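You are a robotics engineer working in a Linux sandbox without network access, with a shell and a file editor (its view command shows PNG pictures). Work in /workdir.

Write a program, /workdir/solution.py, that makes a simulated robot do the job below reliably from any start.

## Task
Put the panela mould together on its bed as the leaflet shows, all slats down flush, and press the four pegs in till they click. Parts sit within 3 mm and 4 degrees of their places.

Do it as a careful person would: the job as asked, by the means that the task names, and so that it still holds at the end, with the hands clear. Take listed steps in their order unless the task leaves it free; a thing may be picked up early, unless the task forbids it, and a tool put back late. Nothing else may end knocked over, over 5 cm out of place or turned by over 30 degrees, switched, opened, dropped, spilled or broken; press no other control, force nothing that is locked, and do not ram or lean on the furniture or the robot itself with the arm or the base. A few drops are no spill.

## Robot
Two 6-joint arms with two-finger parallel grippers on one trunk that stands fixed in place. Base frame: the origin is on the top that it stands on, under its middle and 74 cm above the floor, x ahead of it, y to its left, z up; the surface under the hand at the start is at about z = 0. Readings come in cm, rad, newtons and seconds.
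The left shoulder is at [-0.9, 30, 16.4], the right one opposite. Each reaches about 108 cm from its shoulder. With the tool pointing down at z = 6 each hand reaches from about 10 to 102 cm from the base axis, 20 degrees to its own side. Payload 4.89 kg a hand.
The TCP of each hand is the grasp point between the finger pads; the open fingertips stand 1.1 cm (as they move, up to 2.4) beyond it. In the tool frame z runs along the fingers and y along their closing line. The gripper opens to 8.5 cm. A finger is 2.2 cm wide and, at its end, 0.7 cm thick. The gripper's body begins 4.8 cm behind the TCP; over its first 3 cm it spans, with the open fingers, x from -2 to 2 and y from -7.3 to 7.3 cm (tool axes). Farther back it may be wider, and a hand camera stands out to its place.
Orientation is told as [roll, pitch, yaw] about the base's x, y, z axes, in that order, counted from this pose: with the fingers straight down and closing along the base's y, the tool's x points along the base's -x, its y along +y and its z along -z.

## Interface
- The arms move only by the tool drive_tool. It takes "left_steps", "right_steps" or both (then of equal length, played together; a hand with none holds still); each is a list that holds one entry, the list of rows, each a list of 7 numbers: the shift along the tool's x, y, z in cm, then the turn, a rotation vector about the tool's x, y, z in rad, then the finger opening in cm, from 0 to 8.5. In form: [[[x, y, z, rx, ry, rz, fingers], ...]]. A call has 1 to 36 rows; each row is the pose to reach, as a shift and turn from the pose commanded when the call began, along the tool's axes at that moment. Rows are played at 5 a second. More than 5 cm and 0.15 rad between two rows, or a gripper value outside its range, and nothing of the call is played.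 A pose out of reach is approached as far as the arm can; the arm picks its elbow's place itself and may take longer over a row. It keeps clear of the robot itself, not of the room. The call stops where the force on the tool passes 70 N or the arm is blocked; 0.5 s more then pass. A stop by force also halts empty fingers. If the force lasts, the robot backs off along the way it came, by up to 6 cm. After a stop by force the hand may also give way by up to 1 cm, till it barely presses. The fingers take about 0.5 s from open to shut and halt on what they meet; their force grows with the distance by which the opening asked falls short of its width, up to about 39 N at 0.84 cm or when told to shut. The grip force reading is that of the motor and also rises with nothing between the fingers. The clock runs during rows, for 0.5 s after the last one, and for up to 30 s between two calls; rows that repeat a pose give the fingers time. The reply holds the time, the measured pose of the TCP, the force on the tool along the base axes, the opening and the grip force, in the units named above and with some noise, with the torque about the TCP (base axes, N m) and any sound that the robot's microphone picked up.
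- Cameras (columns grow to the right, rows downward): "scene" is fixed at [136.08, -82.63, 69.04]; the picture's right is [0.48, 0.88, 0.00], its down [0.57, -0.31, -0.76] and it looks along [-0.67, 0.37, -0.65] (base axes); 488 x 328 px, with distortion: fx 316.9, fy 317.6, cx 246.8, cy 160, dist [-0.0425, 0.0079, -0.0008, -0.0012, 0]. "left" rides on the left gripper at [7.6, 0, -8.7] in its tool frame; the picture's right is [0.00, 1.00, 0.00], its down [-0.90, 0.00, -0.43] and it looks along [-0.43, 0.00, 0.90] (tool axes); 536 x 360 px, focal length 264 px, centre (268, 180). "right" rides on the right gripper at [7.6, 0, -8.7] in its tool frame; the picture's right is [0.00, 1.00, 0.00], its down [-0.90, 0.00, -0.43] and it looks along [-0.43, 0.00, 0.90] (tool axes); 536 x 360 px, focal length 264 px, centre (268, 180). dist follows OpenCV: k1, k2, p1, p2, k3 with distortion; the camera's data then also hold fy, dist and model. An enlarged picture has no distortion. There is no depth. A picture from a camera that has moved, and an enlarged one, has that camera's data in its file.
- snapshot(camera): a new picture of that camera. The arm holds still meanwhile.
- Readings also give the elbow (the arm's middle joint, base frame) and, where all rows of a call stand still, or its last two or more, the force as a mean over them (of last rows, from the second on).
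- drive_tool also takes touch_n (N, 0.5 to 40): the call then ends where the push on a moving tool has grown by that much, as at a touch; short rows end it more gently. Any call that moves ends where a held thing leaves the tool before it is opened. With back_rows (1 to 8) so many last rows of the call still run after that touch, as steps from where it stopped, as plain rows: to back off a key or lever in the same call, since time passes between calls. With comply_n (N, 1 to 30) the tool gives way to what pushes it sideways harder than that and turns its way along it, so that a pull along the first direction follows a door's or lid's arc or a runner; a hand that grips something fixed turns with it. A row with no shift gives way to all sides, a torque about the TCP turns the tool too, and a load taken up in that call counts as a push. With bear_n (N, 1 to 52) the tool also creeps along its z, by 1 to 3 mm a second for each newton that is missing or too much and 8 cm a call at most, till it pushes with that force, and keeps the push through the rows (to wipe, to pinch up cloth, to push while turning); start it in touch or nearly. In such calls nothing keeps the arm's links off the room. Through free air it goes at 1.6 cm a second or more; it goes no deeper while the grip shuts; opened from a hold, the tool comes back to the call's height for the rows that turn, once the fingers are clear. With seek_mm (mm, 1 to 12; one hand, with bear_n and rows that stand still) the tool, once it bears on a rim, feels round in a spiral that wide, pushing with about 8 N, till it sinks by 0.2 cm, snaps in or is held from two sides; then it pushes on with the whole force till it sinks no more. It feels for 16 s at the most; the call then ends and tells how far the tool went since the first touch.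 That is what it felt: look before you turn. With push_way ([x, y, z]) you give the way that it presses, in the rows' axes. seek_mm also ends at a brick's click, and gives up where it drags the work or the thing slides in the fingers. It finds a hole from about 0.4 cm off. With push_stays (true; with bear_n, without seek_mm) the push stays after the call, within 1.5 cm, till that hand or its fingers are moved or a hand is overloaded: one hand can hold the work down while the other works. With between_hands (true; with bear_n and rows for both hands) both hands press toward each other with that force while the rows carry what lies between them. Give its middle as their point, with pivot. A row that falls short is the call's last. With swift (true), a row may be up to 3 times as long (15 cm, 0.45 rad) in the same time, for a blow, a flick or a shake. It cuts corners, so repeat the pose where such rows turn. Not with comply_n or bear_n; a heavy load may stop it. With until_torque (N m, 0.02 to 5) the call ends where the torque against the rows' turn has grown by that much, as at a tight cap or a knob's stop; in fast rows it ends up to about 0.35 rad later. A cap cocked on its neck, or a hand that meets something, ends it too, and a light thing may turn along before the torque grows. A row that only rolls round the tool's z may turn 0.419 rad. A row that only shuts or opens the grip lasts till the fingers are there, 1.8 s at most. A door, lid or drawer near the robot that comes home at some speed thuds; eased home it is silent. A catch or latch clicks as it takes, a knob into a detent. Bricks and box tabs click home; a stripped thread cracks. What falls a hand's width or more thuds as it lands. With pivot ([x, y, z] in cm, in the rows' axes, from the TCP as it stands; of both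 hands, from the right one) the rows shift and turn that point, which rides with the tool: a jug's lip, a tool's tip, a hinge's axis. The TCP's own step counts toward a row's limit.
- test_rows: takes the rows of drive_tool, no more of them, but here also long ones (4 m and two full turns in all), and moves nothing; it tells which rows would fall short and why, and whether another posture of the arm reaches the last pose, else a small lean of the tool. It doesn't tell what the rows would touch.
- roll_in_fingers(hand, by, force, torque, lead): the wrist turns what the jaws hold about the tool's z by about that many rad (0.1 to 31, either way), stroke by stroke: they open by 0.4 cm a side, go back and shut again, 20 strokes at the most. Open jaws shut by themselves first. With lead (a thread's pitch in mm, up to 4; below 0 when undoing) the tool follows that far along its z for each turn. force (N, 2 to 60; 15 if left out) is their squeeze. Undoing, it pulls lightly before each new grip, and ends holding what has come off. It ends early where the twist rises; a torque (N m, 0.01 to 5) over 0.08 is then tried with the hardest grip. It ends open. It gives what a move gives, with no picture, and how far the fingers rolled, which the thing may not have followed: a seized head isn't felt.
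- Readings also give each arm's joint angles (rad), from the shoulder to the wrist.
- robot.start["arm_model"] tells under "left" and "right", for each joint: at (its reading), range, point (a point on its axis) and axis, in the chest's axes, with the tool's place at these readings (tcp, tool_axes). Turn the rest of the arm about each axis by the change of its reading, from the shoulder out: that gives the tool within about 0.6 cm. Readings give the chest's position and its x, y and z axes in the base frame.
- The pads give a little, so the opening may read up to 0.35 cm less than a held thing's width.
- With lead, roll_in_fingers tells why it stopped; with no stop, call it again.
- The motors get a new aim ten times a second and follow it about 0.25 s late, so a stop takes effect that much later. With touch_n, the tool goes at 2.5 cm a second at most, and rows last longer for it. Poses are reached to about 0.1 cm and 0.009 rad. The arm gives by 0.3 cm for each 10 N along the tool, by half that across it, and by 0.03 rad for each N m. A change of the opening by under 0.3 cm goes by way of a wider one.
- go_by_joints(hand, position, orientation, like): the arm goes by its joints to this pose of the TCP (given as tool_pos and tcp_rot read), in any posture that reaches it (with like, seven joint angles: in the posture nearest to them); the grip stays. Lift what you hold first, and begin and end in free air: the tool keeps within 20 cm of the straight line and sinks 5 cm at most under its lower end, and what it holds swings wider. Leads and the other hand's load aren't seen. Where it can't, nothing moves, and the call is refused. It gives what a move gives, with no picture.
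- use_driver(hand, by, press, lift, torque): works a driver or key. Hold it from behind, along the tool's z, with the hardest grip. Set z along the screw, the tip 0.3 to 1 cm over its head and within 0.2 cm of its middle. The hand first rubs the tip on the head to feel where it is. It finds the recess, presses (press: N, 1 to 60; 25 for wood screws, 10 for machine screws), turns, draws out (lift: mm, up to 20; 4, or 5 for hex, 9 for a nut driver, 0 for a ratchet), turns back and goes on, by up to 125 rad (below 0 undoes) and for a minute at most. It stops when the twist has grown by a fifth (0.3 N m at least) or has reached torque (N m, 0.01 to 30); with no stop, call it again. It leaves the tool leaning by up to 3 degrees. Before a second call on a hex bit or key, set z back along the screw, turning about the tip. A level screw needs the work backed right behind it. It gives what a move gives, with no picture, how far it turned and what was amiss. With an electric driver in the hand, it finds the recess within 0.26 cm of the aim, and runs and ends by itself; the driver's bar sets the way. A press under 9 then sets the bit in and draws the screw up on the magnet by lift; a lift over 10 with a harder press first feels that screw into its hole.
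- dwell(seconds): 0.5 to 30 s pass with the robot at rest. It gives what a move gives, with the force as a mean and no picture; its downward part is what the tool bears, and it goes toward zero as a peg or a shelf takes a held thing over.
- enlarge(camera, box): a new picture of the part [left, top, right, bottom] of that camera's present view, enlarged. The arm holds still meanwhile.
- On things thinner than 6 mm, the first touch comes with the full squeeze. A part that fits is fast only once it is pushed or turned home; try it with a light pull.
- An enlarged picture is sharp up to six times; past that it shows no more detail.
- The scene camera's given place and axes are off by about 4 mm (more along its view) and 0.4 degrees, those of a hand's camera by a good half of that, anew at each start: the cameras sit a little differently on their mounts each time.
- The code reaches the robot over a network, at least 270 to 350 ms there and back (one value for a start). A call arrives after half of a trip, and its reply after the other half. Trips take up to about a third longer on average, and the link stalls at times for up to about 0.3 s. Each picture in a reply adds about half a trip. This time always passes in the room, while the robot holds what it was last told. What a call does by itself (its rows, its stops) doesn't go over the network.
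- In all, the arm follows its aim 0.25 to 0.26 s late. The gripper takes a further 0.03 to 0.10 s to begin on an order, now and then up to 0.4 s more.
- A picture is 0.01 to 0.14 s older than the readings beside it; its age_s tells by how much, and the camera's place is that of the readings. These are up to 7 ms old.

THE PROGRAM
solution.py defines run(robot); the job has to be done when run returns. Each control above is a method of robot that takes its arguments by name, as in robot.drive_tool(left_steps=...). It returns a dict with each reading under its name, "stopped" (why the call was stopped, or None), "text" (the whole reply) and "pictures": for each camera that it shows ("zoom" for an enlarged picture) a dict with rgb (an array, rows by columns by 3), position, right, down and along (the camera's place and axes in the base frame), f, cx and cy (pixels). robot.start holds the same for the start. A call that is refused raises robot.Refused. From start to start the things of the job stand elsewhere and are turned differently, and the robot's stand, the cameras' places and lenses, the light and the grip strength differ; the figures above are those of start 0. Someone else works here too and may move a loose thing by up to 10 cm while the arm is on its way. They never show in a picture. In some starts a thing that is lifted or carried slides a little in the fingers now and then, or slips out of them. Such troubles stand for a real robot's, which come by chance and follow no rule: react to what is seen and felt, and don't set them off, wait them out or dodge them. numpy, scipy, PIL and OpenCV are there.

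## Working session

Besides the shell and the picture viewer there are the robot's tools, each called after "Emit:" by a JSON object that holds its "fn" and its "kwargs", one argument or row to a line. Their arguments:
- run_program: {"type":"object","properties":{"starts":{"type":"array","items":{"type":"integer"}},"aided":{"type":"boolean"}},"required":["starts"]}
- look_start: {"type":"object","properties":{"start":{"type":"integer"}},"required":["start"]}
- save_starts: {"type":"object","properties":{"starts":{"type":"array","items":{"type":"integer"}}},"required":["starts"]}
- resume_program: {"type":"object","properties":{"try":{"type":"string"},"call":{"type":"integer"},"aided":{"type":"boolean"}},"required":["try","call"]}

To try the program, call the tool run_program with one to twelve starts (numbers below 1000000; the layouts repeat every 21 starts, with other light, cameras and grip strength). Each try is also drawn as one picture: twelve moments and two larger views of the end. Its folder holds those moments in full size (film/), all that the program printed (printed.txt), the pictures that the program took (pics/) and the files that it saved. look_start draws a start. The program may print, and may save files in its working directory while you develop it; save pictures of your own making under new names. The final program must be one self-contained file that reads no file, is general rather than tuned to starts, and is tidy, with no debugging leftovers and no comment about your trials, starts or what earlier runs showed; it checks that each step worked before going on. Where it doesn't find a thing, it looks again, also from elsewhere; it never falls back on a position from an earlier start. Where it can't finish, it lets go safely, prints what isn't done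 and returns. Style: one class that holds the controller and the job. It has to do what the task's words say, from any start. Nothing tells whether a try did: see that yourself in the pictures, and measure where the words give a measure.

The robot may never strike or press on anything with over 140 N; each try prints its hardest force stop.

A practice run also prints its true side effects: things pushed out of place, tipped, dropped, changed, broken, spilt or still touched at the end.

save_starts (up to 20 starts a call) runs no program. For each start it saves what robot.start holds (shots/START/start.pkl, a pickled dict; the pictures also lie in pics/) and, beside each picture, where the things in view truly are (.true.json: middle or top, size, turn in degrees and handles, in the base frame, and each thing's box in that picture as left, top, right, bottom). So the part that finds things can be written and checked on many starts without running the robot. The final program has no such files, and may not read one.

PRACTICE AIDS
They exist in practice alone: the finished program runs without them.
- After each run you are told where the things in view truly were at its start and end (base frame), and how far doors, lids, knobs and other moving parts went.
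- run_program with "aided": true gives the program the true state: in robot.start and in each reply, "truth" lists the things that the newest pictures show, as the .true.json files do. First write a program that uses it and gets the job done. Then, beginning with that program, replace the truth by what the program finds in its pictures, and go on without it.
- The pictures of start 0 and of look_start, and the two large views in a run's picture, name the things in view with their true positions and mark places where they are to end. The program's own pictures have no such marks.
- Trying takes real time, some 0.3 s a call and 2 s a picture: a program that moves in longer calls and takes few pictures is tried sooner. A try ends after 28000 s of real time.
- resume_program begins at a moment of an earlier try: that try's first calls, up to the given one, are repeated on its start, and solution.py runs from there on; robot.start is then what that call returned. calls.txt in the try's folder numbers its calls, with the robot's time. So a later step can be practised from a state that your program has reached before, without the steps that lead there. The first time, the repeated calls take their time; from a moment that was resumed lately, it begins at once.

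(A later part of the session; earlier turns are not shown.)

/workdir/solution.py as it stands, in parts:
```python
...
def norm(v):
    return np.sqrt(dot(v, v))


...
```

Emit:
{"fn": "run_program", "kwargs": {
  "starts": [3012,3013,3014,3015,3016,3017,3018,3019,3020,3021]
}}

```text
start 3012: the program ran to its end; ended at 992 s after 497 calls; force stops 0; side effects: none; picture: runs/031_start3012/film.png
truly, at the start (base frame, cm): panela mould bed middle [62.9, -38.9, 2.2], turned 135.0 degrees; long slat middle [87.8, -70.0, 2.8], turned -135.0 degrees; long slat middle [99.3, -70.1, 0.9], turned 55.0 degrees; long slat middle [85.6, -58.7, 2.8], turned -135.0 degrees; cross slat middle [63.3, -16.8, 2.5], turned 117.0 degrees; end beam middle [44.6, -17.7, 2.8], turned -135.0 degrees; cross slat middle [44.3, -9.1, 2.8], turned 64.0 degrees; end beam middle [27.3, -10.0, 2.6], turned -158.0 degrees; locking peg middle [85.2, -32.7, 3.5], turned 20.0 degrees; locking peg middle [71.8, -24.3, 3.5], turned 101.0 degrees; locking peg middle [61.7, -58.7, 3.5], turned -130.0 degrees; locking peg middle [74.3, -51.1, 0.8], turned 116.0 degrees; mould leaflet middle [43.2, -58.7, 13.3], turned 135.0 degrees; cross slat board middle [42.1, -15.2, 0.5], turned 135.0 degrees; red t-shirt middle [19.1, 15.5, 3.5]; long slat board middle [86.6, -59.7, 2.3], turned 135.0 degrees
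truly, at the end (base frame, cm): panela mould bed middle [62.9, -38.9, 2.2], turned 135.0 degrees; long slat middle [58.6, -43.3, 4.9], turned -45.0 degrees; long slat middle [67.4, -34.5, 4.9], turned 135.0 degrees; long slat middle [63.0, -38.9, 4.9], turned -45.0 degrees; cross slat middle [60.5, -36.4, 4.9], turned 45.0 degrees; end beam middle [70.7, -46.7, 4.9], turned -135.0 degrees; cross slat middle [65.5, -41.4, 4.9], turned 45.0 degrees; end beam middle [55.2, -31.2, 4.9], turned -135.0 degrees; locking peg middle [64.3, -53.1, 5.2], turned 87.0 degrees; locking peg middle [48.7, -37.5, 5.2], turned 85.0 degrees; locking peg middle [77.2, -40.2, 5.2], turned -96.0 degrees; locking peg middle [61.6, -24.7, 5.2], turned -16.0 degrees; cross slat board middle [42.1, -15.2, 0.5], turned 135.0 degrees; mould leaflet middle [43.2, -58.7, 13.3], turned 135.0 degrees; long slat board middle [86.6, -59.7, 2.3], turned 135.0 degrees
All slats are flush and all pegs are home.

start 3013: the program ran to its end; ended at 895 s after 487 calls; force stops 0; side effects: none; picture: runs/031_start3013/film.png
truly, at the start (base frame, cm): panela mould bed middle [61.3, -42.0, 2.2], turned 134.0 degrees; long slat middle [89.6, -74.2, 2.8], turned 63.0 degrees; long slat middle [89.4, -64.0, 2.8], turned -134.0 degrees; long slat middle [85.4, -60.2, 2.8], turned -134.0 degrees; cross slat middle [39.3, -22.1, 2.8], turned 42.0 degrees; end beam middle [27.5, -7.5, 1.1], turned 49.0 degrees; cross slat middle [42.5, -28.2, 2.8], turned -116.0 degrees; end beam middle [37.7, -8.2, 2.8], turned -136.0 degrees; locking peg middle [101.4, -61.6, 1.8], turned -61.0 degrees; locking peg middle [94.1, -43.1, 3.5], turned -33.0 degrees; locking peg middle [81.8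, -35.5, 3.5], turned -109.0 degrees; locking peg middle [85.5, -54.6, 1.8], turned -23.0 degrees; mould leaflet middle [48.3, -66.2, 13.3], turned 145.0 degrees; cross slat board middle [43.6, -14.3, 0.5], turned 134.0 degrees; red t-shirt middle [19.1, 15.5, 3.5]
truly, at the end (base frame, cm): panela mould bed middle [61.3, -42.0, 2.2], turned 134.0 degrees; long slat middle [65.7, -37.7, 4.9], turned 134.0 degrees; long slat middle [56.8, -46.4, 4.9], turned 134.0 degrees; long slat middle [61.2, -42.0, 4.9], turned -46.0 degrees; cross slat middle [58.8, -39.5, 4.9], turned 44.0 degrees; end beam middle [53.6, -34.2, 4.9], turned 44.0 degrees; cross slat middle [63.6, -44.5, 4.9], turned -136.0 degrees; end beam middle [68.9, -49.9, 4.9], turned -136.0 degrees; locking peg middle [75.4, -43.6, 5.2], turned -167.0 degrees; locking peg middle [47.1, -40.5, 5.2], turned -4.0 degrees; locking peg middle [62.4, -56.2, 5.2], turned -123.0 degrees; locking peg middle [60.1, -27.8, 5.2], turned 103.0 degrees; cross slat board middle [43.6, -14.3, 0.5], turned 134.0 degrees; mould leaflet middle [48.3, -66.2, 13.3], turned 145.0 degrees; long slat board middle [86.5, -61.2, 2.3], turned 136.0 degrees
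truly, parts that move: snack box front wall turns from 90 (shut) to 0 (open) degrees: -0 at the start, -0 to -0 on the way, -0 at the end
Trying again: the end beam seems to have moved.
All slats are flush and all pegs are home.

start 3014: the program ran to its end; ended at 1075 s after 539 calls; force stops 0; side effects: none; picture: runs/031_start3014/film.png
truly, at the start (base frame, cm): panela mould bed middle [62.3, -39.7, 2.2], turned -42.0 degrees; long slat middle [95.6, -66.5, 2.8], turned -134.0 degrees; long slat middle [91.7, -62.7, 2.8], turned -134.0 degrees; long slat middle [85.2, -61.0, 2.8], turned -137.0 degrees; cross slat middle [53.8, -12.4, 2.8], turned 54.0 degrees; end beam middle [32.4, 2.6, 1.1], turned 45.0 degrees; cross slat middle [35.0, -11.1, 2.8], turned -127.0 degrees; end beam middle [40.5, -21.7, 2.8], turned 53.0 degrees; locking peg middle [66.3, -63.1, 3.5], turned 52.0 degrees; locking peg middle [78.6, -51.6, 1.4], turned -79.0 degrees; locking peg middle [76.0, -55.5, 1.8], turned -41.0 degrees; locking peg middle [83.0, -32.7, 3.5], turned -129.0 degrees; mould leaflet middle [47.1, -66.3, 13.3], turned 127.0 degrees; cross slat board middle [40.1, -13.3, 0.5], turned 142.0 degrees
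truly, at the end (base frame, cm): panela mould bed middle [62.3, -39.7, 2.2], turned -42.0 degrees; long slat middle [66.5, -35.0, 4.9], turned 138.0 degrees; long slat middle [58.3, -44.3, 4.9], turned -42.0 degrees; long slat middle [62.4, -39.6, 4.9], turned 138.0 degrees; cross slat middle [64.9, -42.0, 4.9], turned 48.0 degrees; end beam middle [54.2, -32.3, 4.9], turned 48.0 degrees; cross slat middle [59.8, -37.4, 4.9], turned -132.0 degrees; end beam middle [70.6, -47.0, 4.9], turned 48.0 degrees; locking peg middle [48.1, -39.1, 5.2], turned 44.0 degrees; locking peg middle [76.6, -40.2, 5.2], turned 22.0 degrees; locking peg middle [60.2, -25.5, 5.2], turned -132.0 degrees; locking peg middle [64.4, -53.8, 5.2], turned -173.0 degrees; long slat board middle [88.8, -59.9, 2.3], turned 136.0 degrees; mould leaflet middle [47.1, -66.3, 13.3], turned 127.0 degrees
truly, parts that move: snack box lid turns from 90 (shut) to 0 (open) degrees: 0 at the start, 0 to 0 on the way, 0 at the end
Trying again: the end beam slipped out of the right hand.
All slats are flush and all pegs are home.

start 3015: the program ran to its end; ended at 1210 s after 598 calls; force stops 0; side effects: none; picture: runs/031_start3015/film.png
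truly, at the start (base frame, cm): panela mould bed middle [62.9, -38.9, 2.2], turned 135.0 degrees; long slat middle [95.7, -66.7, 2.8], turned -136.0 degrees; long slat middle [92.6, -65.0, 2.8], turned 41.0 degrees; long slat middle [88.1, -58.8, 2.8], turned -136.0 degrees; cross slat middle [34.4, -0.4, 1.8], turned -132.0 degrees; end beam middle [38.5, -24.0, 2.8], turned 63.0 degrees; cross slat middle [40.3, -13.4, 2.8], turned -135.0 degrees; end beam middle [36.1, -9.2, 2.8], turned -135.0 degrees; locking peg middle [75.6, -66.4, 1.6], turned -48.0 degrees; locking peg middle [75.7, -31.4, 3.5], turned 72.0 degrees; locking peg middle [99.3, -52.1, 1.8], turned -40.0 degrees; locking peg middle [81.3, -46.4, 0.8], turned 111.0 degrees; mould leaflet middle [50.9, -68.3, 13.3], turned 139.0 degrees; cross slat board middle [42.1, -15.2, 0.5], turned 135.0 degrees; red t-shirt middle [19.1, 15.5, 3.5]
truly, at the end (base frame, cm): panela mould bed middle [62.9, -38.9, 2.2], turned 135.0 degrees; long slat middle [67.4, -34.5, 4.9], turned 135.0 degrees; long slat middle [63.0, -38.9, 4.9], turned 135.0 degrees; long slat middle [58.6, -43.3, 4.9], turned 135.0 degrees; cross slat middle [65.5, -41.3, 4.9], turned -135.0 degrees; end beam middle [70.8, -46.7, 4.9], turned 45.0 degrees; cross slat middle [60.5, -36.4, 4.9], turned -135.0 degrees; end beam middle [55.2, -31.2, 4.9], turned -135.0 degrees; locking peg middle [77.2, -40.2, 5.2], turned 90.0 degrees; locking peg middle [64.3, -53.1, 5.2], turned 111.0 degrees; locking peg middle [48.7, -37.5, 5.2], turned 41.0 degrees; locking peg middle [61.6, -24.7, 5.2], turned 33.0 degrees; long slat board middle [89.1, -59.9, 2.3], turned 134.0 degrees; mould leaflet middle [50.9, -68.3, 13.3], turned 139.0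 degrees; cross slat board middle [42.1, -15.2, 0.5], turned 135.0 degrees
truly, parts that move: snack box front wall turns from 90 (shut) to 0 (open) degrees: -0 at the start, -0 to -0 on the way, -0 at the end
Trying again: the end beam slipped out of the right hand.
Trying again: the end beam slipped out of the right hand.
Trying again: the end beam seems to have moved.
Trying again: the end beam slipped out of the right hand.
Trying again: the peg slipped out of the right hand.
Trying again: the peg slipped out of the right hand.
All slats are flush and all pegs are home.

start 3016: the program ran to its end; ended at 1263 s after 605 calls; force stops 0; side effects: none; picture: runs/031_start3016/film.png
truly, at the start (base frame, cm): panela mould bed middle [62.9, -38.9, 2.2], turned 135.0 degrees; long slat middle [89.2, -69.6, 2.8], turned 34.0 degrees; long slat middle [91.8, -55.5, 2.8], turned 44.0 degrees; long slat middle [84.9, -56.6, 2.8], turned 45.0 degrees; cross slat middle [48.3, -21.3, 2.8], turned -122.0 degrees; end beam middle [44.4, -11.1, 2.8], turned -107.0 degrees; cross slat middle [37.8, -12.3, 2.8], turned -119.0 degrees; end beam middle [27.9, -4.9, 2.6], turned 23.0 degrees; locking peg middle [77.2, -49.8, 3.5], turned 157.0 degrees; locking peg middle [77.7, -69.0, 3.5], turned 98.0 degrees; locking peg middle [59.0, -56.3, 3.5], turned 128.0 degrees; locking peg middle [80.6, -36.5, 3.5], turned -88.0 degrees; mould leaflet middle [37.3, -59.2, 13.3], turned 141.0 degrees; cross slat board middle [40.0, -13.5, 0.5], turned 151.0 degrees; red t-shirt middle [19.1, 15.5, 3.5]
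truly, at the end (base frame, cm): panela mould bed middle [62.9, -38.9, 2.2], turned 135.0 degrees; long slat middle [58.6, -43.3, 4.9], turned -45.0 degrees; long slat middle [67.3, -34.5, 4.9], turned 135.0 degrees; long slat middle [62.9, -38.9, 4.9], turned 135.0 degrees; cross slat middle [65.4, -41.4, 4.9], turned -135.0 degrees; end beam middle [70.7, -46.6, 4.9], turned -135.0 degrees; cross slat middle [60.5, -36.4, 4.9], turned -135.0 degrees; end beam middle [55.2, -31.1, 4.9], turned 45.0 degrees; locking peg middle [64.3, -53.1, 5.2], turned -179.0 degrees; locking peg middle [48.7, -37.6, 5.2], turned 93.0 degrees; locking peg middle [61.6, -24.7, 5.2], turned 128.0 degrees; locking peg middle [77.2, -40.2, 5.2], turned -93.0 degrees; mould leaflet middle [37.3, -59.2, 13.3], turned 141.0 degrees; long slat board middle [88.3, -57.3, 2.3], turned 134.0 degrees
Trying again: the long slat slipped out of the right hand.
Trying again: the cross slat slipped out of the right hand.
Trying again: the fingers can't get at the cross slat.
Trying again: the fingers can't get at the cross slat.
Trying again: the fingers can't get at the cross slat.
All slats are flush and all pegs are home.

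start 3017: the program ran to its end; ended at 1012 s after 562 calls; force stops 0; side effects: none; picture: runs/031_start3017/film.png
truly, at the start (base frame, cm): panela mould bed middle [66.5, -42.4, 2.2], turned 135.0 degrees; long slat middle [94.3, -77.1, 2.8], turned 46.0 degrees; long slat middle [92.7, -66.5, 2.8], turned -136.0 degrees; long slat middle [88.9, -62.5, 2.8], turned -136.0 degrees; cross slat middle [45.8, -28.7, 2.8], turned 38.0 degrees; end beam middle [44.9, -17.6, 2.8], turned -139.0 degrees; cross slat middle [37.9, 1.3, 2.6], turned -42.0 degrees; end beam middle [27.2, -8.2, 2.4], turned 28.0 degrees; locking peg middle [71.4, -71.5, 3.5], turned 147.0 degrees; locking peg middle [82.9, -33.7, 3.5], turned 66.0 degrees; locking peg middle [87.3, -42.8, 3.5], turned 4.0 degrees; locking peg middle [66.5, -62.9, 3.5], turned -113.0 degrees; mould leaflet middle [49.1, -69.8, 13.3], turned 137.0 degrees; cross slat board middle [42.6, -15.0, 0.5], turned 131.0 degrees; red t-shirt middle [22.7, 11.9, 3.5]
truly, at the end (base frame, cm): panela mould bed middle [66.5, -42.4, 2.2], turned 135.0 degrees; long slat middle [70.9, -38.1, 4.9], turned 135.0 degrees; long slat middle [66.5, -42.5, 4.9], turned -45.0 degrees; long slat middle [62.1, -46.8, 4.9], turned -45.0 degrees; cross slat middle [64.0, -40.0, 4.9], turned -135.0 degrees; end beam middle [74.2, -50.3, 4.9], turned -135.0 degrees; cross slat middle [69.0, -44.9, 4.9], turned 45.0 degrees; end beam middle [58.7, -34.7, 4.9], turned 45.0 degrees; locking peg middle [65.1, -28.2, 5.2], turned -167.0 degrees; locking peg middle [80.7, -43.7, 5.2], turned 95.0 degrees; locking peg middle [52.3, -41.1, 5.2], turned 27.0 degrees; locking peg middle [67.8, -56.6, 5.2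], turned -64.0 degrees; cross slat board middle [42.6, -15.0, 0.5], turned 131.0 degrees; mould leaflet middle [49.1, -69.8, 13.3], turned 137.0 degrees
truly, parts that move: snack box front wall turns from 90 (shut) to 0 (open) degrees: -0 at the start, -0 to -0 on the way, -0 at the end
Trying again: the cross slat slipped out of the right hand.
Trying again: the peg slipped out of the right hand.
All slats are flush and all pegs are home.

start 3018: the program ran to its end; ended at 815 s after 447 calls; force stops 0; side effects: none; picture: runs/031_start3018/film.png
truly, at the start (base frame, cm): panela mould bed middle [61.8, -38.8, 2.2], turned 138.0 degrees; long slat middle [93.4, -66.4, 2.8], turned -135.0 degrees; long slat middle [89.5, -62.6, 2.8], turned -135.0 degrees; long slat middle [70.1, -69.6, 2.6], turned 41.0 degrees; cross slat middle [29.3, -22.7, 2.8], turned 52.0 degrees; end beam middle [46.2, -15.3, 2.8], turned 37.0 degrees; cross slat middle [28.4, -17.1, 2.8], turned -134.0 degrees; end beam middle [30.6, -2.3, 2.5], turned -51.0 degrees; locking peg middle [84.6, -39.2, 3.5], turned 119.0 degrees; locking peg middle [68.2, -65.3, 3.5], turned -77.0 degrees; locking peg middle [74.3, -71.5, 3.5], turned -139.0 degrees; locking peg middle [91.7, -38.3, 3.5], turned -97.0 degrees; mould leaflet middle [35.2, -55.3, 13.3], turned 140.0 degrees; cross slat board middle [39.4, -17.7, 0.5], turned 135.0 degrees; red t-shirt middle [19.1, 15.5, 3.5]
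truly, at the end (base frame, cm): panela mould bed middle [61.8, -38.8, 2.2], turned 138.0 degrees; long slat middle [61.8, -38.8, 4.9], turned -42.0 degrees; long slat middle [57.6, -43.4, 4.9], turned -42.0 degrees; long slat middle [65.9, -34.2, 4.9], turned 138.0 degrees; cross slat middle [59.2, -36.5, 4.9], turned 48.0 degrees; end beam middle [69.9, -46.2, 4.9], turned 48.0 degrees; cross slat middle [64.3, -41.2, 4.9], turned -132.0 degrees; end beam middle [53.6, -31.5, 4.9], turned -132.0 degrees; locking peg middle [76.0, -39.5, 5.2], turned 113.0 degrees; locking peg middle [59.8, -24.7, 5.2], turned -46.0 degrees; locking peg middle [63.8, -53.0, 5.2], turned 134.0 degrees; locking peg middle [47.5, -38.2, 5.2], turned -63.0 degrees; mould leaflet middle [35.2, -55.3, 13.3], turned 140.0 degrees; cross slat board middle [39.4, -17.7, 0.5], turned 135.0 degrees; long slat board middle [86.6, -59.7, 2.3], turned 135.0 degrees
All slats are flush and all pegs are home.

start 3019: the program ran to its end; ended at 895 s after 462 calls; force stops 0; side effects: none; picture: runs/031_start3019/film.png
truly, at the start (base frame, cm): panela mould bed middle [62.9, -38.9, 2.2], turned 135.0 degrees; long slat middle [87.0, -70.8, 2.8], turned 47.0 degrees; long slat middle [89.5, -62.6, 2.8], turned -135.0 degrees; long slat middle [85.6, -58.7, 2.8], turned -135.0 degrees; cross slat middle [44.6, -28.3, 2.8], turned 27.0 degrees; end beam middle [44.6, -17.7, 2.8], turned -135.0 degrees; cross slat middle [32.7, -2.3, 1.8], turned 54.0 degrees; end beam middle [37.8, -17.0, 2.8], turned -134.0 degrees; locking peg middle [97.9, -70.7, 3.5], turned 146.0 degrees; locking peg middle [68.1, -63.3, 3.5], turned -180.0 degrees; locking peg middle [77.9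, -26.4, 3.5], turned 29.0 degrees; locking peg middle [78.0, -49.3, 1.4], turned -138.0 degrees; mould leaflet middle [36.8, -56.3, 13.3], turned 120.0 degrees; cross slat board middle [42.1, -15.2, 0.5], turned 135.0 degrees; red t-shirt middle [19.1, 15.5, 3.5]
truly, at the end (base frame, cm): panela mould bed middle [62.9, -38.9, 2.2], turned 135.0 degrees; long slat middle [67.3, -34.5, 4.9], turned 135.0 degrees; long slat middle [62.9, -38.9, 4.9], turned -45.0 degrees; long slat middle [58.5, -43.2, 4.9], turned -45.0 degrees; cross slat middle [65.4, -41.4, 4.9], turned 45.0 degrees; end beam middle [70.7, -46.7, 4.9], turned -135.0 degrees; cross slat middle [60.5, -36.4, 4.9], turned 45.0 degrees; end beam middle [55.2, -31.0, 4.9], turned -135.0 degrees; locking peg middle [77.2, -40.2, 5.2], turned -134.0 degrees; locking peg middle [48.7, -37.5, 5.2], turned 179.0 degrees; locking peg middle [64.3, -53.1, 5.2], turned 20.0 degrees; locking peg middle [61.6, -24.7, 5.2], turned -60.0 degrees; mould leaflet middle [36.7, -56.3, 13.3], turned 121.0 degrees; long slat board middle [86.6, -59.7, 2.3], turned 135.0 degrees
truly, parts that move: snack box left side turns from 90 (shut) to 0 (open) degrees: 0 at the start, 0 to 0 on the way, 0 at the end
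Trying again: the end beam seems to have moved.
All slats are flush and all pegs are home.

start 3020: the program ran to its end; ended at 867 s after 477 calls; force stops 0; side effects: none; picture: runs/031_start3020/film.png
truly, at the start (base frame, cm): panela mould bed middle [60.7, -42.3, 2.2], turned 136.0 degrees; long slat middle [89.5, -70.4, 2.8], turned -131.0 degrees; long slat middle [91.8, -61.7, 2.8], turned -138.0 degrees; long slat middle [90.2, -54.2, 2.8], turned -128.0 degrees; cross slat middle [48.9, -21.8, 2.8], turned -141.0 degrees; end beam middle [45.1, -17.2, 2.8], turned -141.0 degrees; cross slat middle [41.3, -12.5, 2.8], turned -141.0 degrees; end beam middle [35.9, -2.4, 2.7], turned -105.0 degrees; locking peg middle [80.8, -32.7, 3.5], turned -33.0 degrees; locking peg middle [72.7, -22.5, 3.5], turned -11.0 degrees; locking peg middle [68.7, -69.0, 3.5], turned -140.0 degrees; locking peg middle [70.1, -60.1, 1.4], turned 178.0 degrees; mould leaflet middle [37.0, -54.7, 13.3], turned 131.0 degrees; cross slat board middle [42.9, -14.5, 0.5], turned 129.0 degrees; red t-shirt middle [19.1, 15.5, 3.5]
truly, at the end (base frame, cm): panela mould bed middle [60.7, -42.3, 2.2], turned 135.0 degrees; long slat middle [65.0, -37.9, 4.9], turned -45.0 degrees; long slat middle [60.6, -42.3, 4.9], turned 135.0 degrees; long slat middle [56.3, -46.7, 4.9], turned 135.0 degrees; cross slat middle [63.2, -44.8, 4.9], turned -135.0 degrees; end beam middle [68.5, -50.1, 4.9], turned -135.0 degrees; cross slat middle [58.2, -39.8, 4.9], turned -135.0 degrees; end beam middle [52.8, -34.6, 4.9], turned -134.0 degrees; locking peg middle [74.9, -43.5, 5.2], turned -31.0 degrees; locking peg middle [62.1, -56.5, 5.2], turned -59.0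 degrees; locking peg middle [46.4, -41.1, 5.2], turned -87.0 degrees; locking peg middle [59.2, -28.1, 5.2], turned 51.0 degrees; cross slat board middle [42.9, -14.5, 0.5], turned 129.0 degrees; mould leaflet middle [37.0, -54.7, 13.3], turned 131.0 degrees
All slats are flush and all pegs are home.

start 3021: the program ran to its end; ended at 825 s after 461 calls; force stops 0; side effects: none; picture: runs/031_start3021/film.png
truly, at the start (base frame, cm): panela mould bed middle [62.9, -38.9, 2.2], turned 135.0 degrees; long slat middle [93.4, -66.4, 2.8], turned -135.0 degrees; long slat middle [89.5, -62.6, 2.8], turned -135.0 degrees; long slat middle [87.3, -33.9, 1.8], turned 133.0 degrees; cross slat middle [48.3, -13.3, 2.8], turned 33.0 degrees; end beam middle [31.6, -25.8, 2.8], turned -139.0 degrees; cross slat middle [35.9, -13.9, 2.8], turned -136.0 degrees; end beam middle [27.7, -4.1, 2.6], turned -94.0 degrees; locking peg middle [76.3, -51.3, 2.6], turned 12.0 degrees; locking peg middle [72.9, -71.0, 3.5], turned 46.0 degrees; locking peg middle [64.5, -61.7, 3.5], turned -143.0 degrees; locking peg middle [99.2, -69.2, 3.5], turned 106.0 degrees; mould leaflet middle [48.7, -65.4, 13.3], turned 134.0 degrees; cross slat board middle [37.6, -15.7, 0.5], turned 134.0 degrees
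truly, at the end (base frame, cm): panela mould bed middle [62.9, -38.9, 2.2], turned 135.0 degrees; long slat middle [67.4, -34.5, 4.9], turned -45.0 degrees; long slat middle [63.0, -38.9, 4.9], turned 135.0 degrees; long slat middle [58.6, -43.3, 4.9], turned 135.0 degrees; cross slat middle [65.5, -41.3, 4.9], turned 45.0 degrees; end beam middle [55.3, -31.1, 4.9], turned -135.0 degrees; cross slat middle [60.5, -36.4, 4.9], turned -135.0 degrees; end beam middle [70.8, -46.6, 4.9], turned -135.0 degrees; locking peg middle [61.6, -24.7, 5.2], turned 58.0 degrees; locking peg middle [64.3, -53.1, 5.2], turned 46.0 degrees; locking peg middle [48.7, -37.5, 5.2], turned -59.0 degrees; locking peg middle [77.2, -40.2, 5.2], turned 140.0 degrees; cross slat board middle [37.6, -15.7, 0.5], turned 134.0 degrees; mould leaflet middle [48.7, -65.4, 13.3], turned 134.0 degrees
All slats are flush and all pegs are home.
```

```bash
cd /workdir && cat > /tmp/chk31.py <<'E'
import numpy as np
D={
3012:((62.9,-38.9,135),[(58.6,-43.3,-45),(67.4,-34.5,135),(63.0,-38.9,-45)],[(60.5,-36.4,45),(65.5,-41.4,45)],[(70.7,-46.7,-135),(55.2,-31.2,-135)],[(64.3,-53.1),(48.7,-37.5),(77.2,-40.2),(61.6,-24.7)]),
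3013:((61.3,-42.0,134),[(65.7,-37.7,134),(56.8,-46.4,134),(61.2,-42.0,-46)],[(58.8,-39.5,44),(63.6,-44.5,-136)],[(53.6,-34.2,44),(68.9,-49.9,-136)],[(75.4,-43.6),(47.1,-40.5),(62.4,-56.2),(60.1,-27.8)]),
3014:((62.3,-39.7,-42),[(66.5,-35.0,138),(58.3,-44.3,-42),(62.4,-39.6,138)],[(64.9,-42.0,48),(59.8,-37.4,-132)],[(54.2,-32.3,48),(70.6,-47.0,48)],[(48.1,-39.1),(76.6,-40.2),(60.2,-25.5),(64.4,-53.8)]),
3015:((62.9,-38.9,135),[(67.4,-34.5,135),(63.0,-38.9,135),(58.6,-43.3,135)],[(65.5,-41.3,-135),(60.5,-36.4,-135)],[(70.8,-46.7,45),(55.2,-31.2,-135)],[(77.2,-40.2),(64.3,-53.1),(48.7,-37.5),(61.6,-24.7)]),
3016:((62.9,-38.9,135),[(58.6,-43.3,-45),(67.3,-34.5,135),(62.9,-38.9,135)],[(65.4,-41.4,-135),(60.5,-36.4,-135)],[(70.7,-46.6,-135),(55.2,-31.1,45)],[(64.3,-53.1),(48.7,-37.6),(61.6,-24.7),(77.2,-40.2)]),
3017:((66.5,-42.4,135),[(70.9,-38.1,135),(66.5,-42.5,-45),(62.1,-46.8,-45)],[(64.0,-40.0,-135),(69.0,-44.9,45)],[(74.2,-50.3,-135),(58.7,-34.7,45)],[(65.1,-28.2),(80.7,-43.7),(52.3,-41.1),(67.8,-56.6)]),
3018:((61.8,-38.8,138),[(61.8,-38.8,-42),(57.6,-43.4,-42),(65.9,-34.2,138)],[(59.2,-36.5,48),(64.3,-41.2,-132)],[(69.9,-46.2,48),(53.6,-31.5,-132)],[(76.0,-39.5),(59.8,-24.7),(63.8,-53.0),(47.5,-38.2)]),
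3019:((62.9,-38.9,135),[(67.3,-34.5,135),(62.9,-38.9,-45),(58.5,-43.2,-45)],[(65.4,-41.4,45),(60.5,-36.4,45)],[(70.7,-46.7,-135),(55.2,-31.0,-135)],[(77.2,-40.2),(48.7,-37.5),(64.3,-53.1),(61.6,-24.7)]),
3020:((60.7,-42.3,135),[(65.0,-37.9,-45),(60.6,-42.3,135),(56.3,-46.7,135)],[(63.2,-44.8,-135),(58.2,-39.8,-135)],[(68.5,-50.1,-135),(52.8,-34.6,-134)],[(74.9,-43.5),(62.1,-56.5),(46.4,-41.1),(59.2,-28.1)]),
3021:((62.9,-38.9,135),[(67.4,-34.5,-45),(63.0,-38.9,135),(58.6,-43.3,135)],[(65.5,-41.3,45),(60.5,-36.4,-135)],[(55.3,-31.1,-135),(70.8,-46.6,-135)],[(61.6,-24.7),(64.3,-53.1),(48.7,-37.5),(77.2,-40.2)]),
}
N=[[(0,0),(0,6.2),(0,-6.2)],[(3.5,0),(-3.5,0)],[(11,0),(-11,0)],[(a*11,b*9.1) for a in(1,-1) for b in (1,-1)]]
for s,(bed,*groups) in D.items():
    t=np.radians(bed[2]);R=np.array([[np.cos(t),np.sin(t)],[-np.sin(t),np.cos(t)]])
    e=[];a=[]
    for g,n in zip(groups,N):
        for p in g:
            q=R@(np.array(p[:2])-bed[:2]);e.append(np.linalg.norm(np.array(n)-q,axis=1).min()*10)
            if len(p)>2:a.append(abs((p[2]-bed[2]+45)%90-45))
    print(s,'max mm %.1f'%max(e),'max deg',max(a))
E
python3 /tmp/chk31.py
echo; for d in runs/030_* runs/031_*; do echo "$d $(grep -c slipped $d/printed.txt) $(tail -1 $d/printed.txt) $(cmp -s $d/solution.py solution.py && echo samefile)"; done
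cat runs/030_*/printed.txt runs/031_*/printed.txt | grep -c slipped
grep -nE "open\(|pickle|np\.load|imread|imwrite|truth|import os" solution.py; grep -c "^class " solution.py; grep -n "^class " solution.py
```

```text
3012 max mm 1.3 max deg 0
3013 max mm 1.3 max deg 0
3014 max mm 1.5 max deg 0
3015 max mm 1.5 max deg 0
3016 max mm 1.0 max deg 0
3017 max mm 1.4 max deg 0
3018 max mm 1.2 max deg 0
3019 max mm 1.4 max deg 0
3020 max mm 1.7 max deg 1
3021 max mm 1.8 max deg 0

runs/030_start3001 1 All slats are flush and all pegs are home. samefile
runs/030_start3002 0 All slats are flush and all pegs are home. samefile
runs/030_start3003 0 All slats are flush and all pegs are home. samefile
runs/030_start3004 0 All slats are flush and all pegs are home. samefile
runs/030_start3005 0 All slats are flush and all pegs are home. samefile
runs/030_start3006 0 All slats are flush and all pegs are home. samefile
runs/030_start3007 1 All slats are flush and all pegs are home. samefile
runs/030_start3008 1 All slats are flush and all pegs are home. samefile
runs/030_start3009 0 All slats are flush and all pegs are home. samefile
runs/030_start3010 0 All slats are flush and all pegs are home. samefile
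runs/030_start3011 2 All slats are flush and all pegs are home. samefile
runs/031_start3012 0 All slats are flush and all pegs are home. samefile
runs/031_start3013 0 All slats are flush and all pegs are home. samefile
runs/031_start3014 1 All slats are flush and all pegs are home. samefile
runs/031_start3015 5 All slats are flush and all pegs are home. samefile
runs/031_start3016 2 All slats are flush and all pegs are home. samefile
runs/031_start3017 2 All slats are flush and all pegs are home. samefile
runs/031_start3018 0 All slats are flush and all pegs are home. samefile
runs/031_start3019 0 All slats are flush and all pegs are home. samefile
runs/031_start3020 0 All slats are flush and all pegs are home. samefile
runs/031_start3021 0 All slats are flush and all pegs are home. samefile
15
1
1446:class MouldJob:
```

View /workdir/runs/031_start3015/film.png

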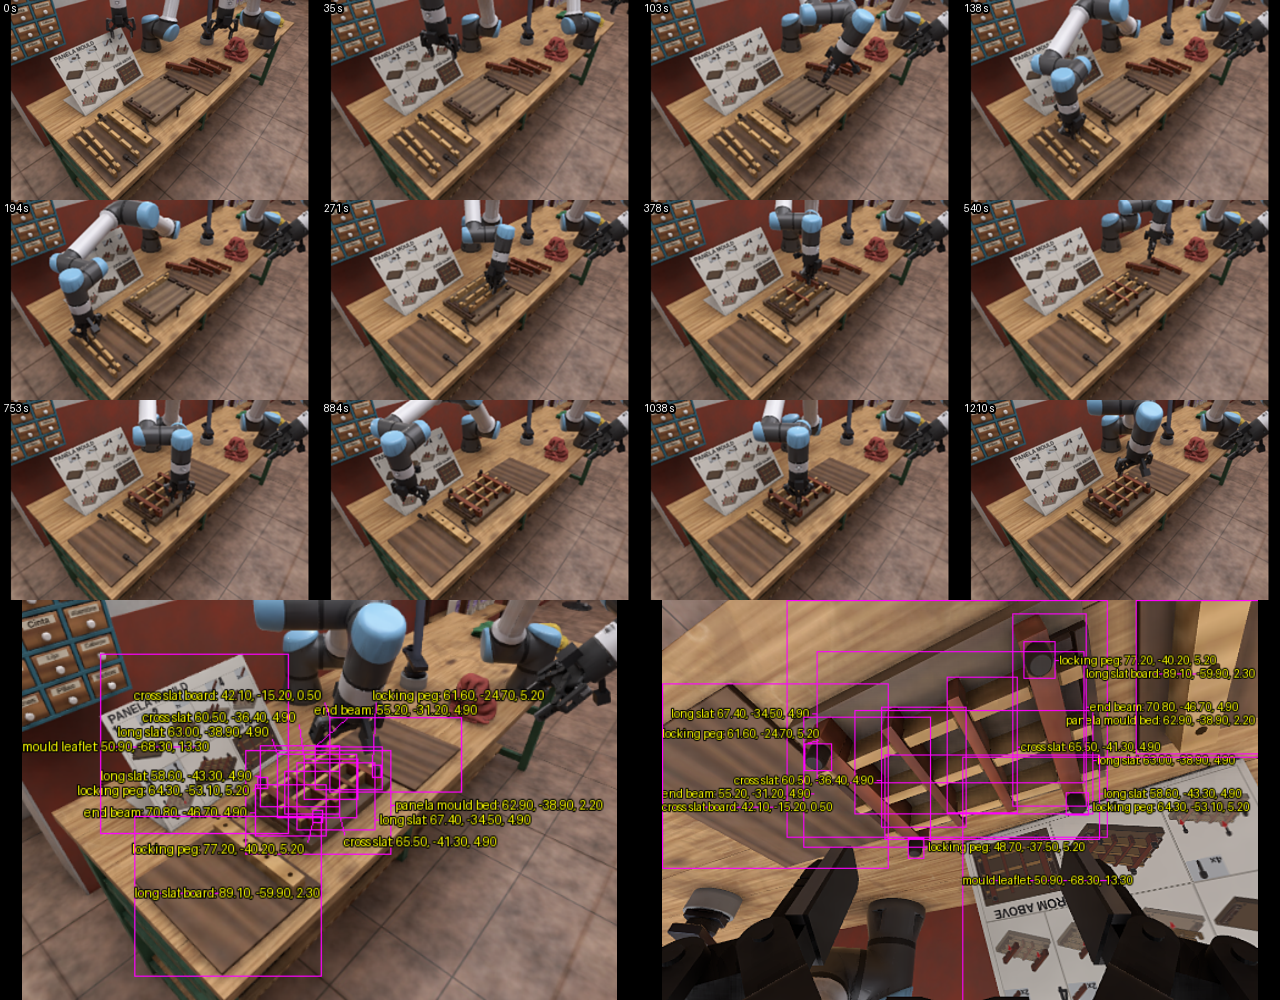

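```bash
cd /workdir && grep -n -i "click" solution.py; echo; for d in runs/030_* runs/031_*; do echo -n "$(grep -ci click $d/calls.txt) "; done; echo; tail -3 runs/031_start3021/calls.txt | cut -c1-200; n=$(grep -n -i "click" solution.py | tail -1 | cut -d: -f1); sed -n "$((n-32)),$((n+12))p" solution.py
```

```text
1938:        """Press a peg in till it clicks, or a slat down where it stands highest."""
1949:            clicked = "snap" in self.readings["text"] or "click" in self.readings["text"]
1952:            if slot.kind == "peg" and felt_down and (clicked or force > 25):

0 0 0 0 0 0 0 0 0 0 0 0 0 0 0 0 0 0 0 0 0 
459 814.8 s enlarge
460 823.5 s drive_tool
461 825.2 s drive_tool
        self.things, slot.part = self.besides(slot.part), None
        starts = [raised(slot.pose, rise) for rise in ((0, 1, 2, 3) if kind == "peg" else (0, 1, 1.8, 3.6))]
        if kind != "peg":
            starts += [raised(slot.pose, rise) @ pose(axes=turn(way * rise / half[0] * Y))
                       for rise, way in product((0.7, 1.8), (1, -1))]
        place, score = best_fit(kind, starts, views, solid_of(self.things))
        off = (inverse(slot.pose) @ place)[:3]
        upright = off[2, 2] > 0.98 and (kind == "peg" or abs(off[2, 1]) < 0.1)
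        if score > PLAIN and upright and norm(off[:2, 3]) < 0.4 and off[2, 3] < slot.rims[0] - 0.5:
            slot.part = Record(kind=kind, pose=raised(slot.pose, off[2, 3]) if kind == "peg" else place, score=score)
            self.things.append(slot.part)
        down = slot.part is not None and misfit(kind, slot.pose, slot.part.pose) < SEATED
        slot.done = down and (slot.done or kind != "peg")
        if down:
            slot.part.pose = slot.pose
        return down

    def press_home(self, slot):
        """Press a peg in till it clicks, or a slat down where it stands highest."""
        for force in (25, 45):
            spot = max((top_of(slot.part, share) for share in (0, -0.5, 0.5)), key=lambda top: top[2])
            seat = slot.pose[2, 3] + (HEAD_HALF if slot.kind == "peg" else SLAT_HEIGHT / 2)
            tools = touches([spot], [0], ALL_ROUND)
            costs = stroke_costs(tools, (seat - spot[2]) * Z, joined(self.world("right", slot.part)))
            if not np.isfinite(costs.min()):
                raise Trouble(f"the fingers can't get at the {slot.kind} to press it")
            tool = tools[costs.argmin()]
            self.touch(tool, 0.7)
            self.drive("right", [self.tool("right")] * 8, bear_n=force)
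            clicked = "snap" in self.readings["text"] or "click" in self.readings["text"]
            felt_down = abs(self.tool("right")[2, 3] - fingertip(0) - seat) < SEATED
            self.slide("right", raised(tool, HOVER))
            if slot.kind == "peg" and felt_down and (clicked or force > 25):
                slot.part.pose, slot.done = slot.pose, True
            else:
                self.look_into(slot, self.glance(slot.kind, raised(slot.pose, 1)))
            if slot.done or not slot.part:
                break
        if not slot.done:
            slot.part, self.lost_at = None, None if slot.part else slot.pose[:3, 3]
            raise Trouble(f"the {slot.kind} did not go home")

    def fill(self, slot):
        """One try at getting a part into a slot. One that has fallen onto the bed is taken first, and
        one that something leans on is taken last, once that has been laid aside."""
```

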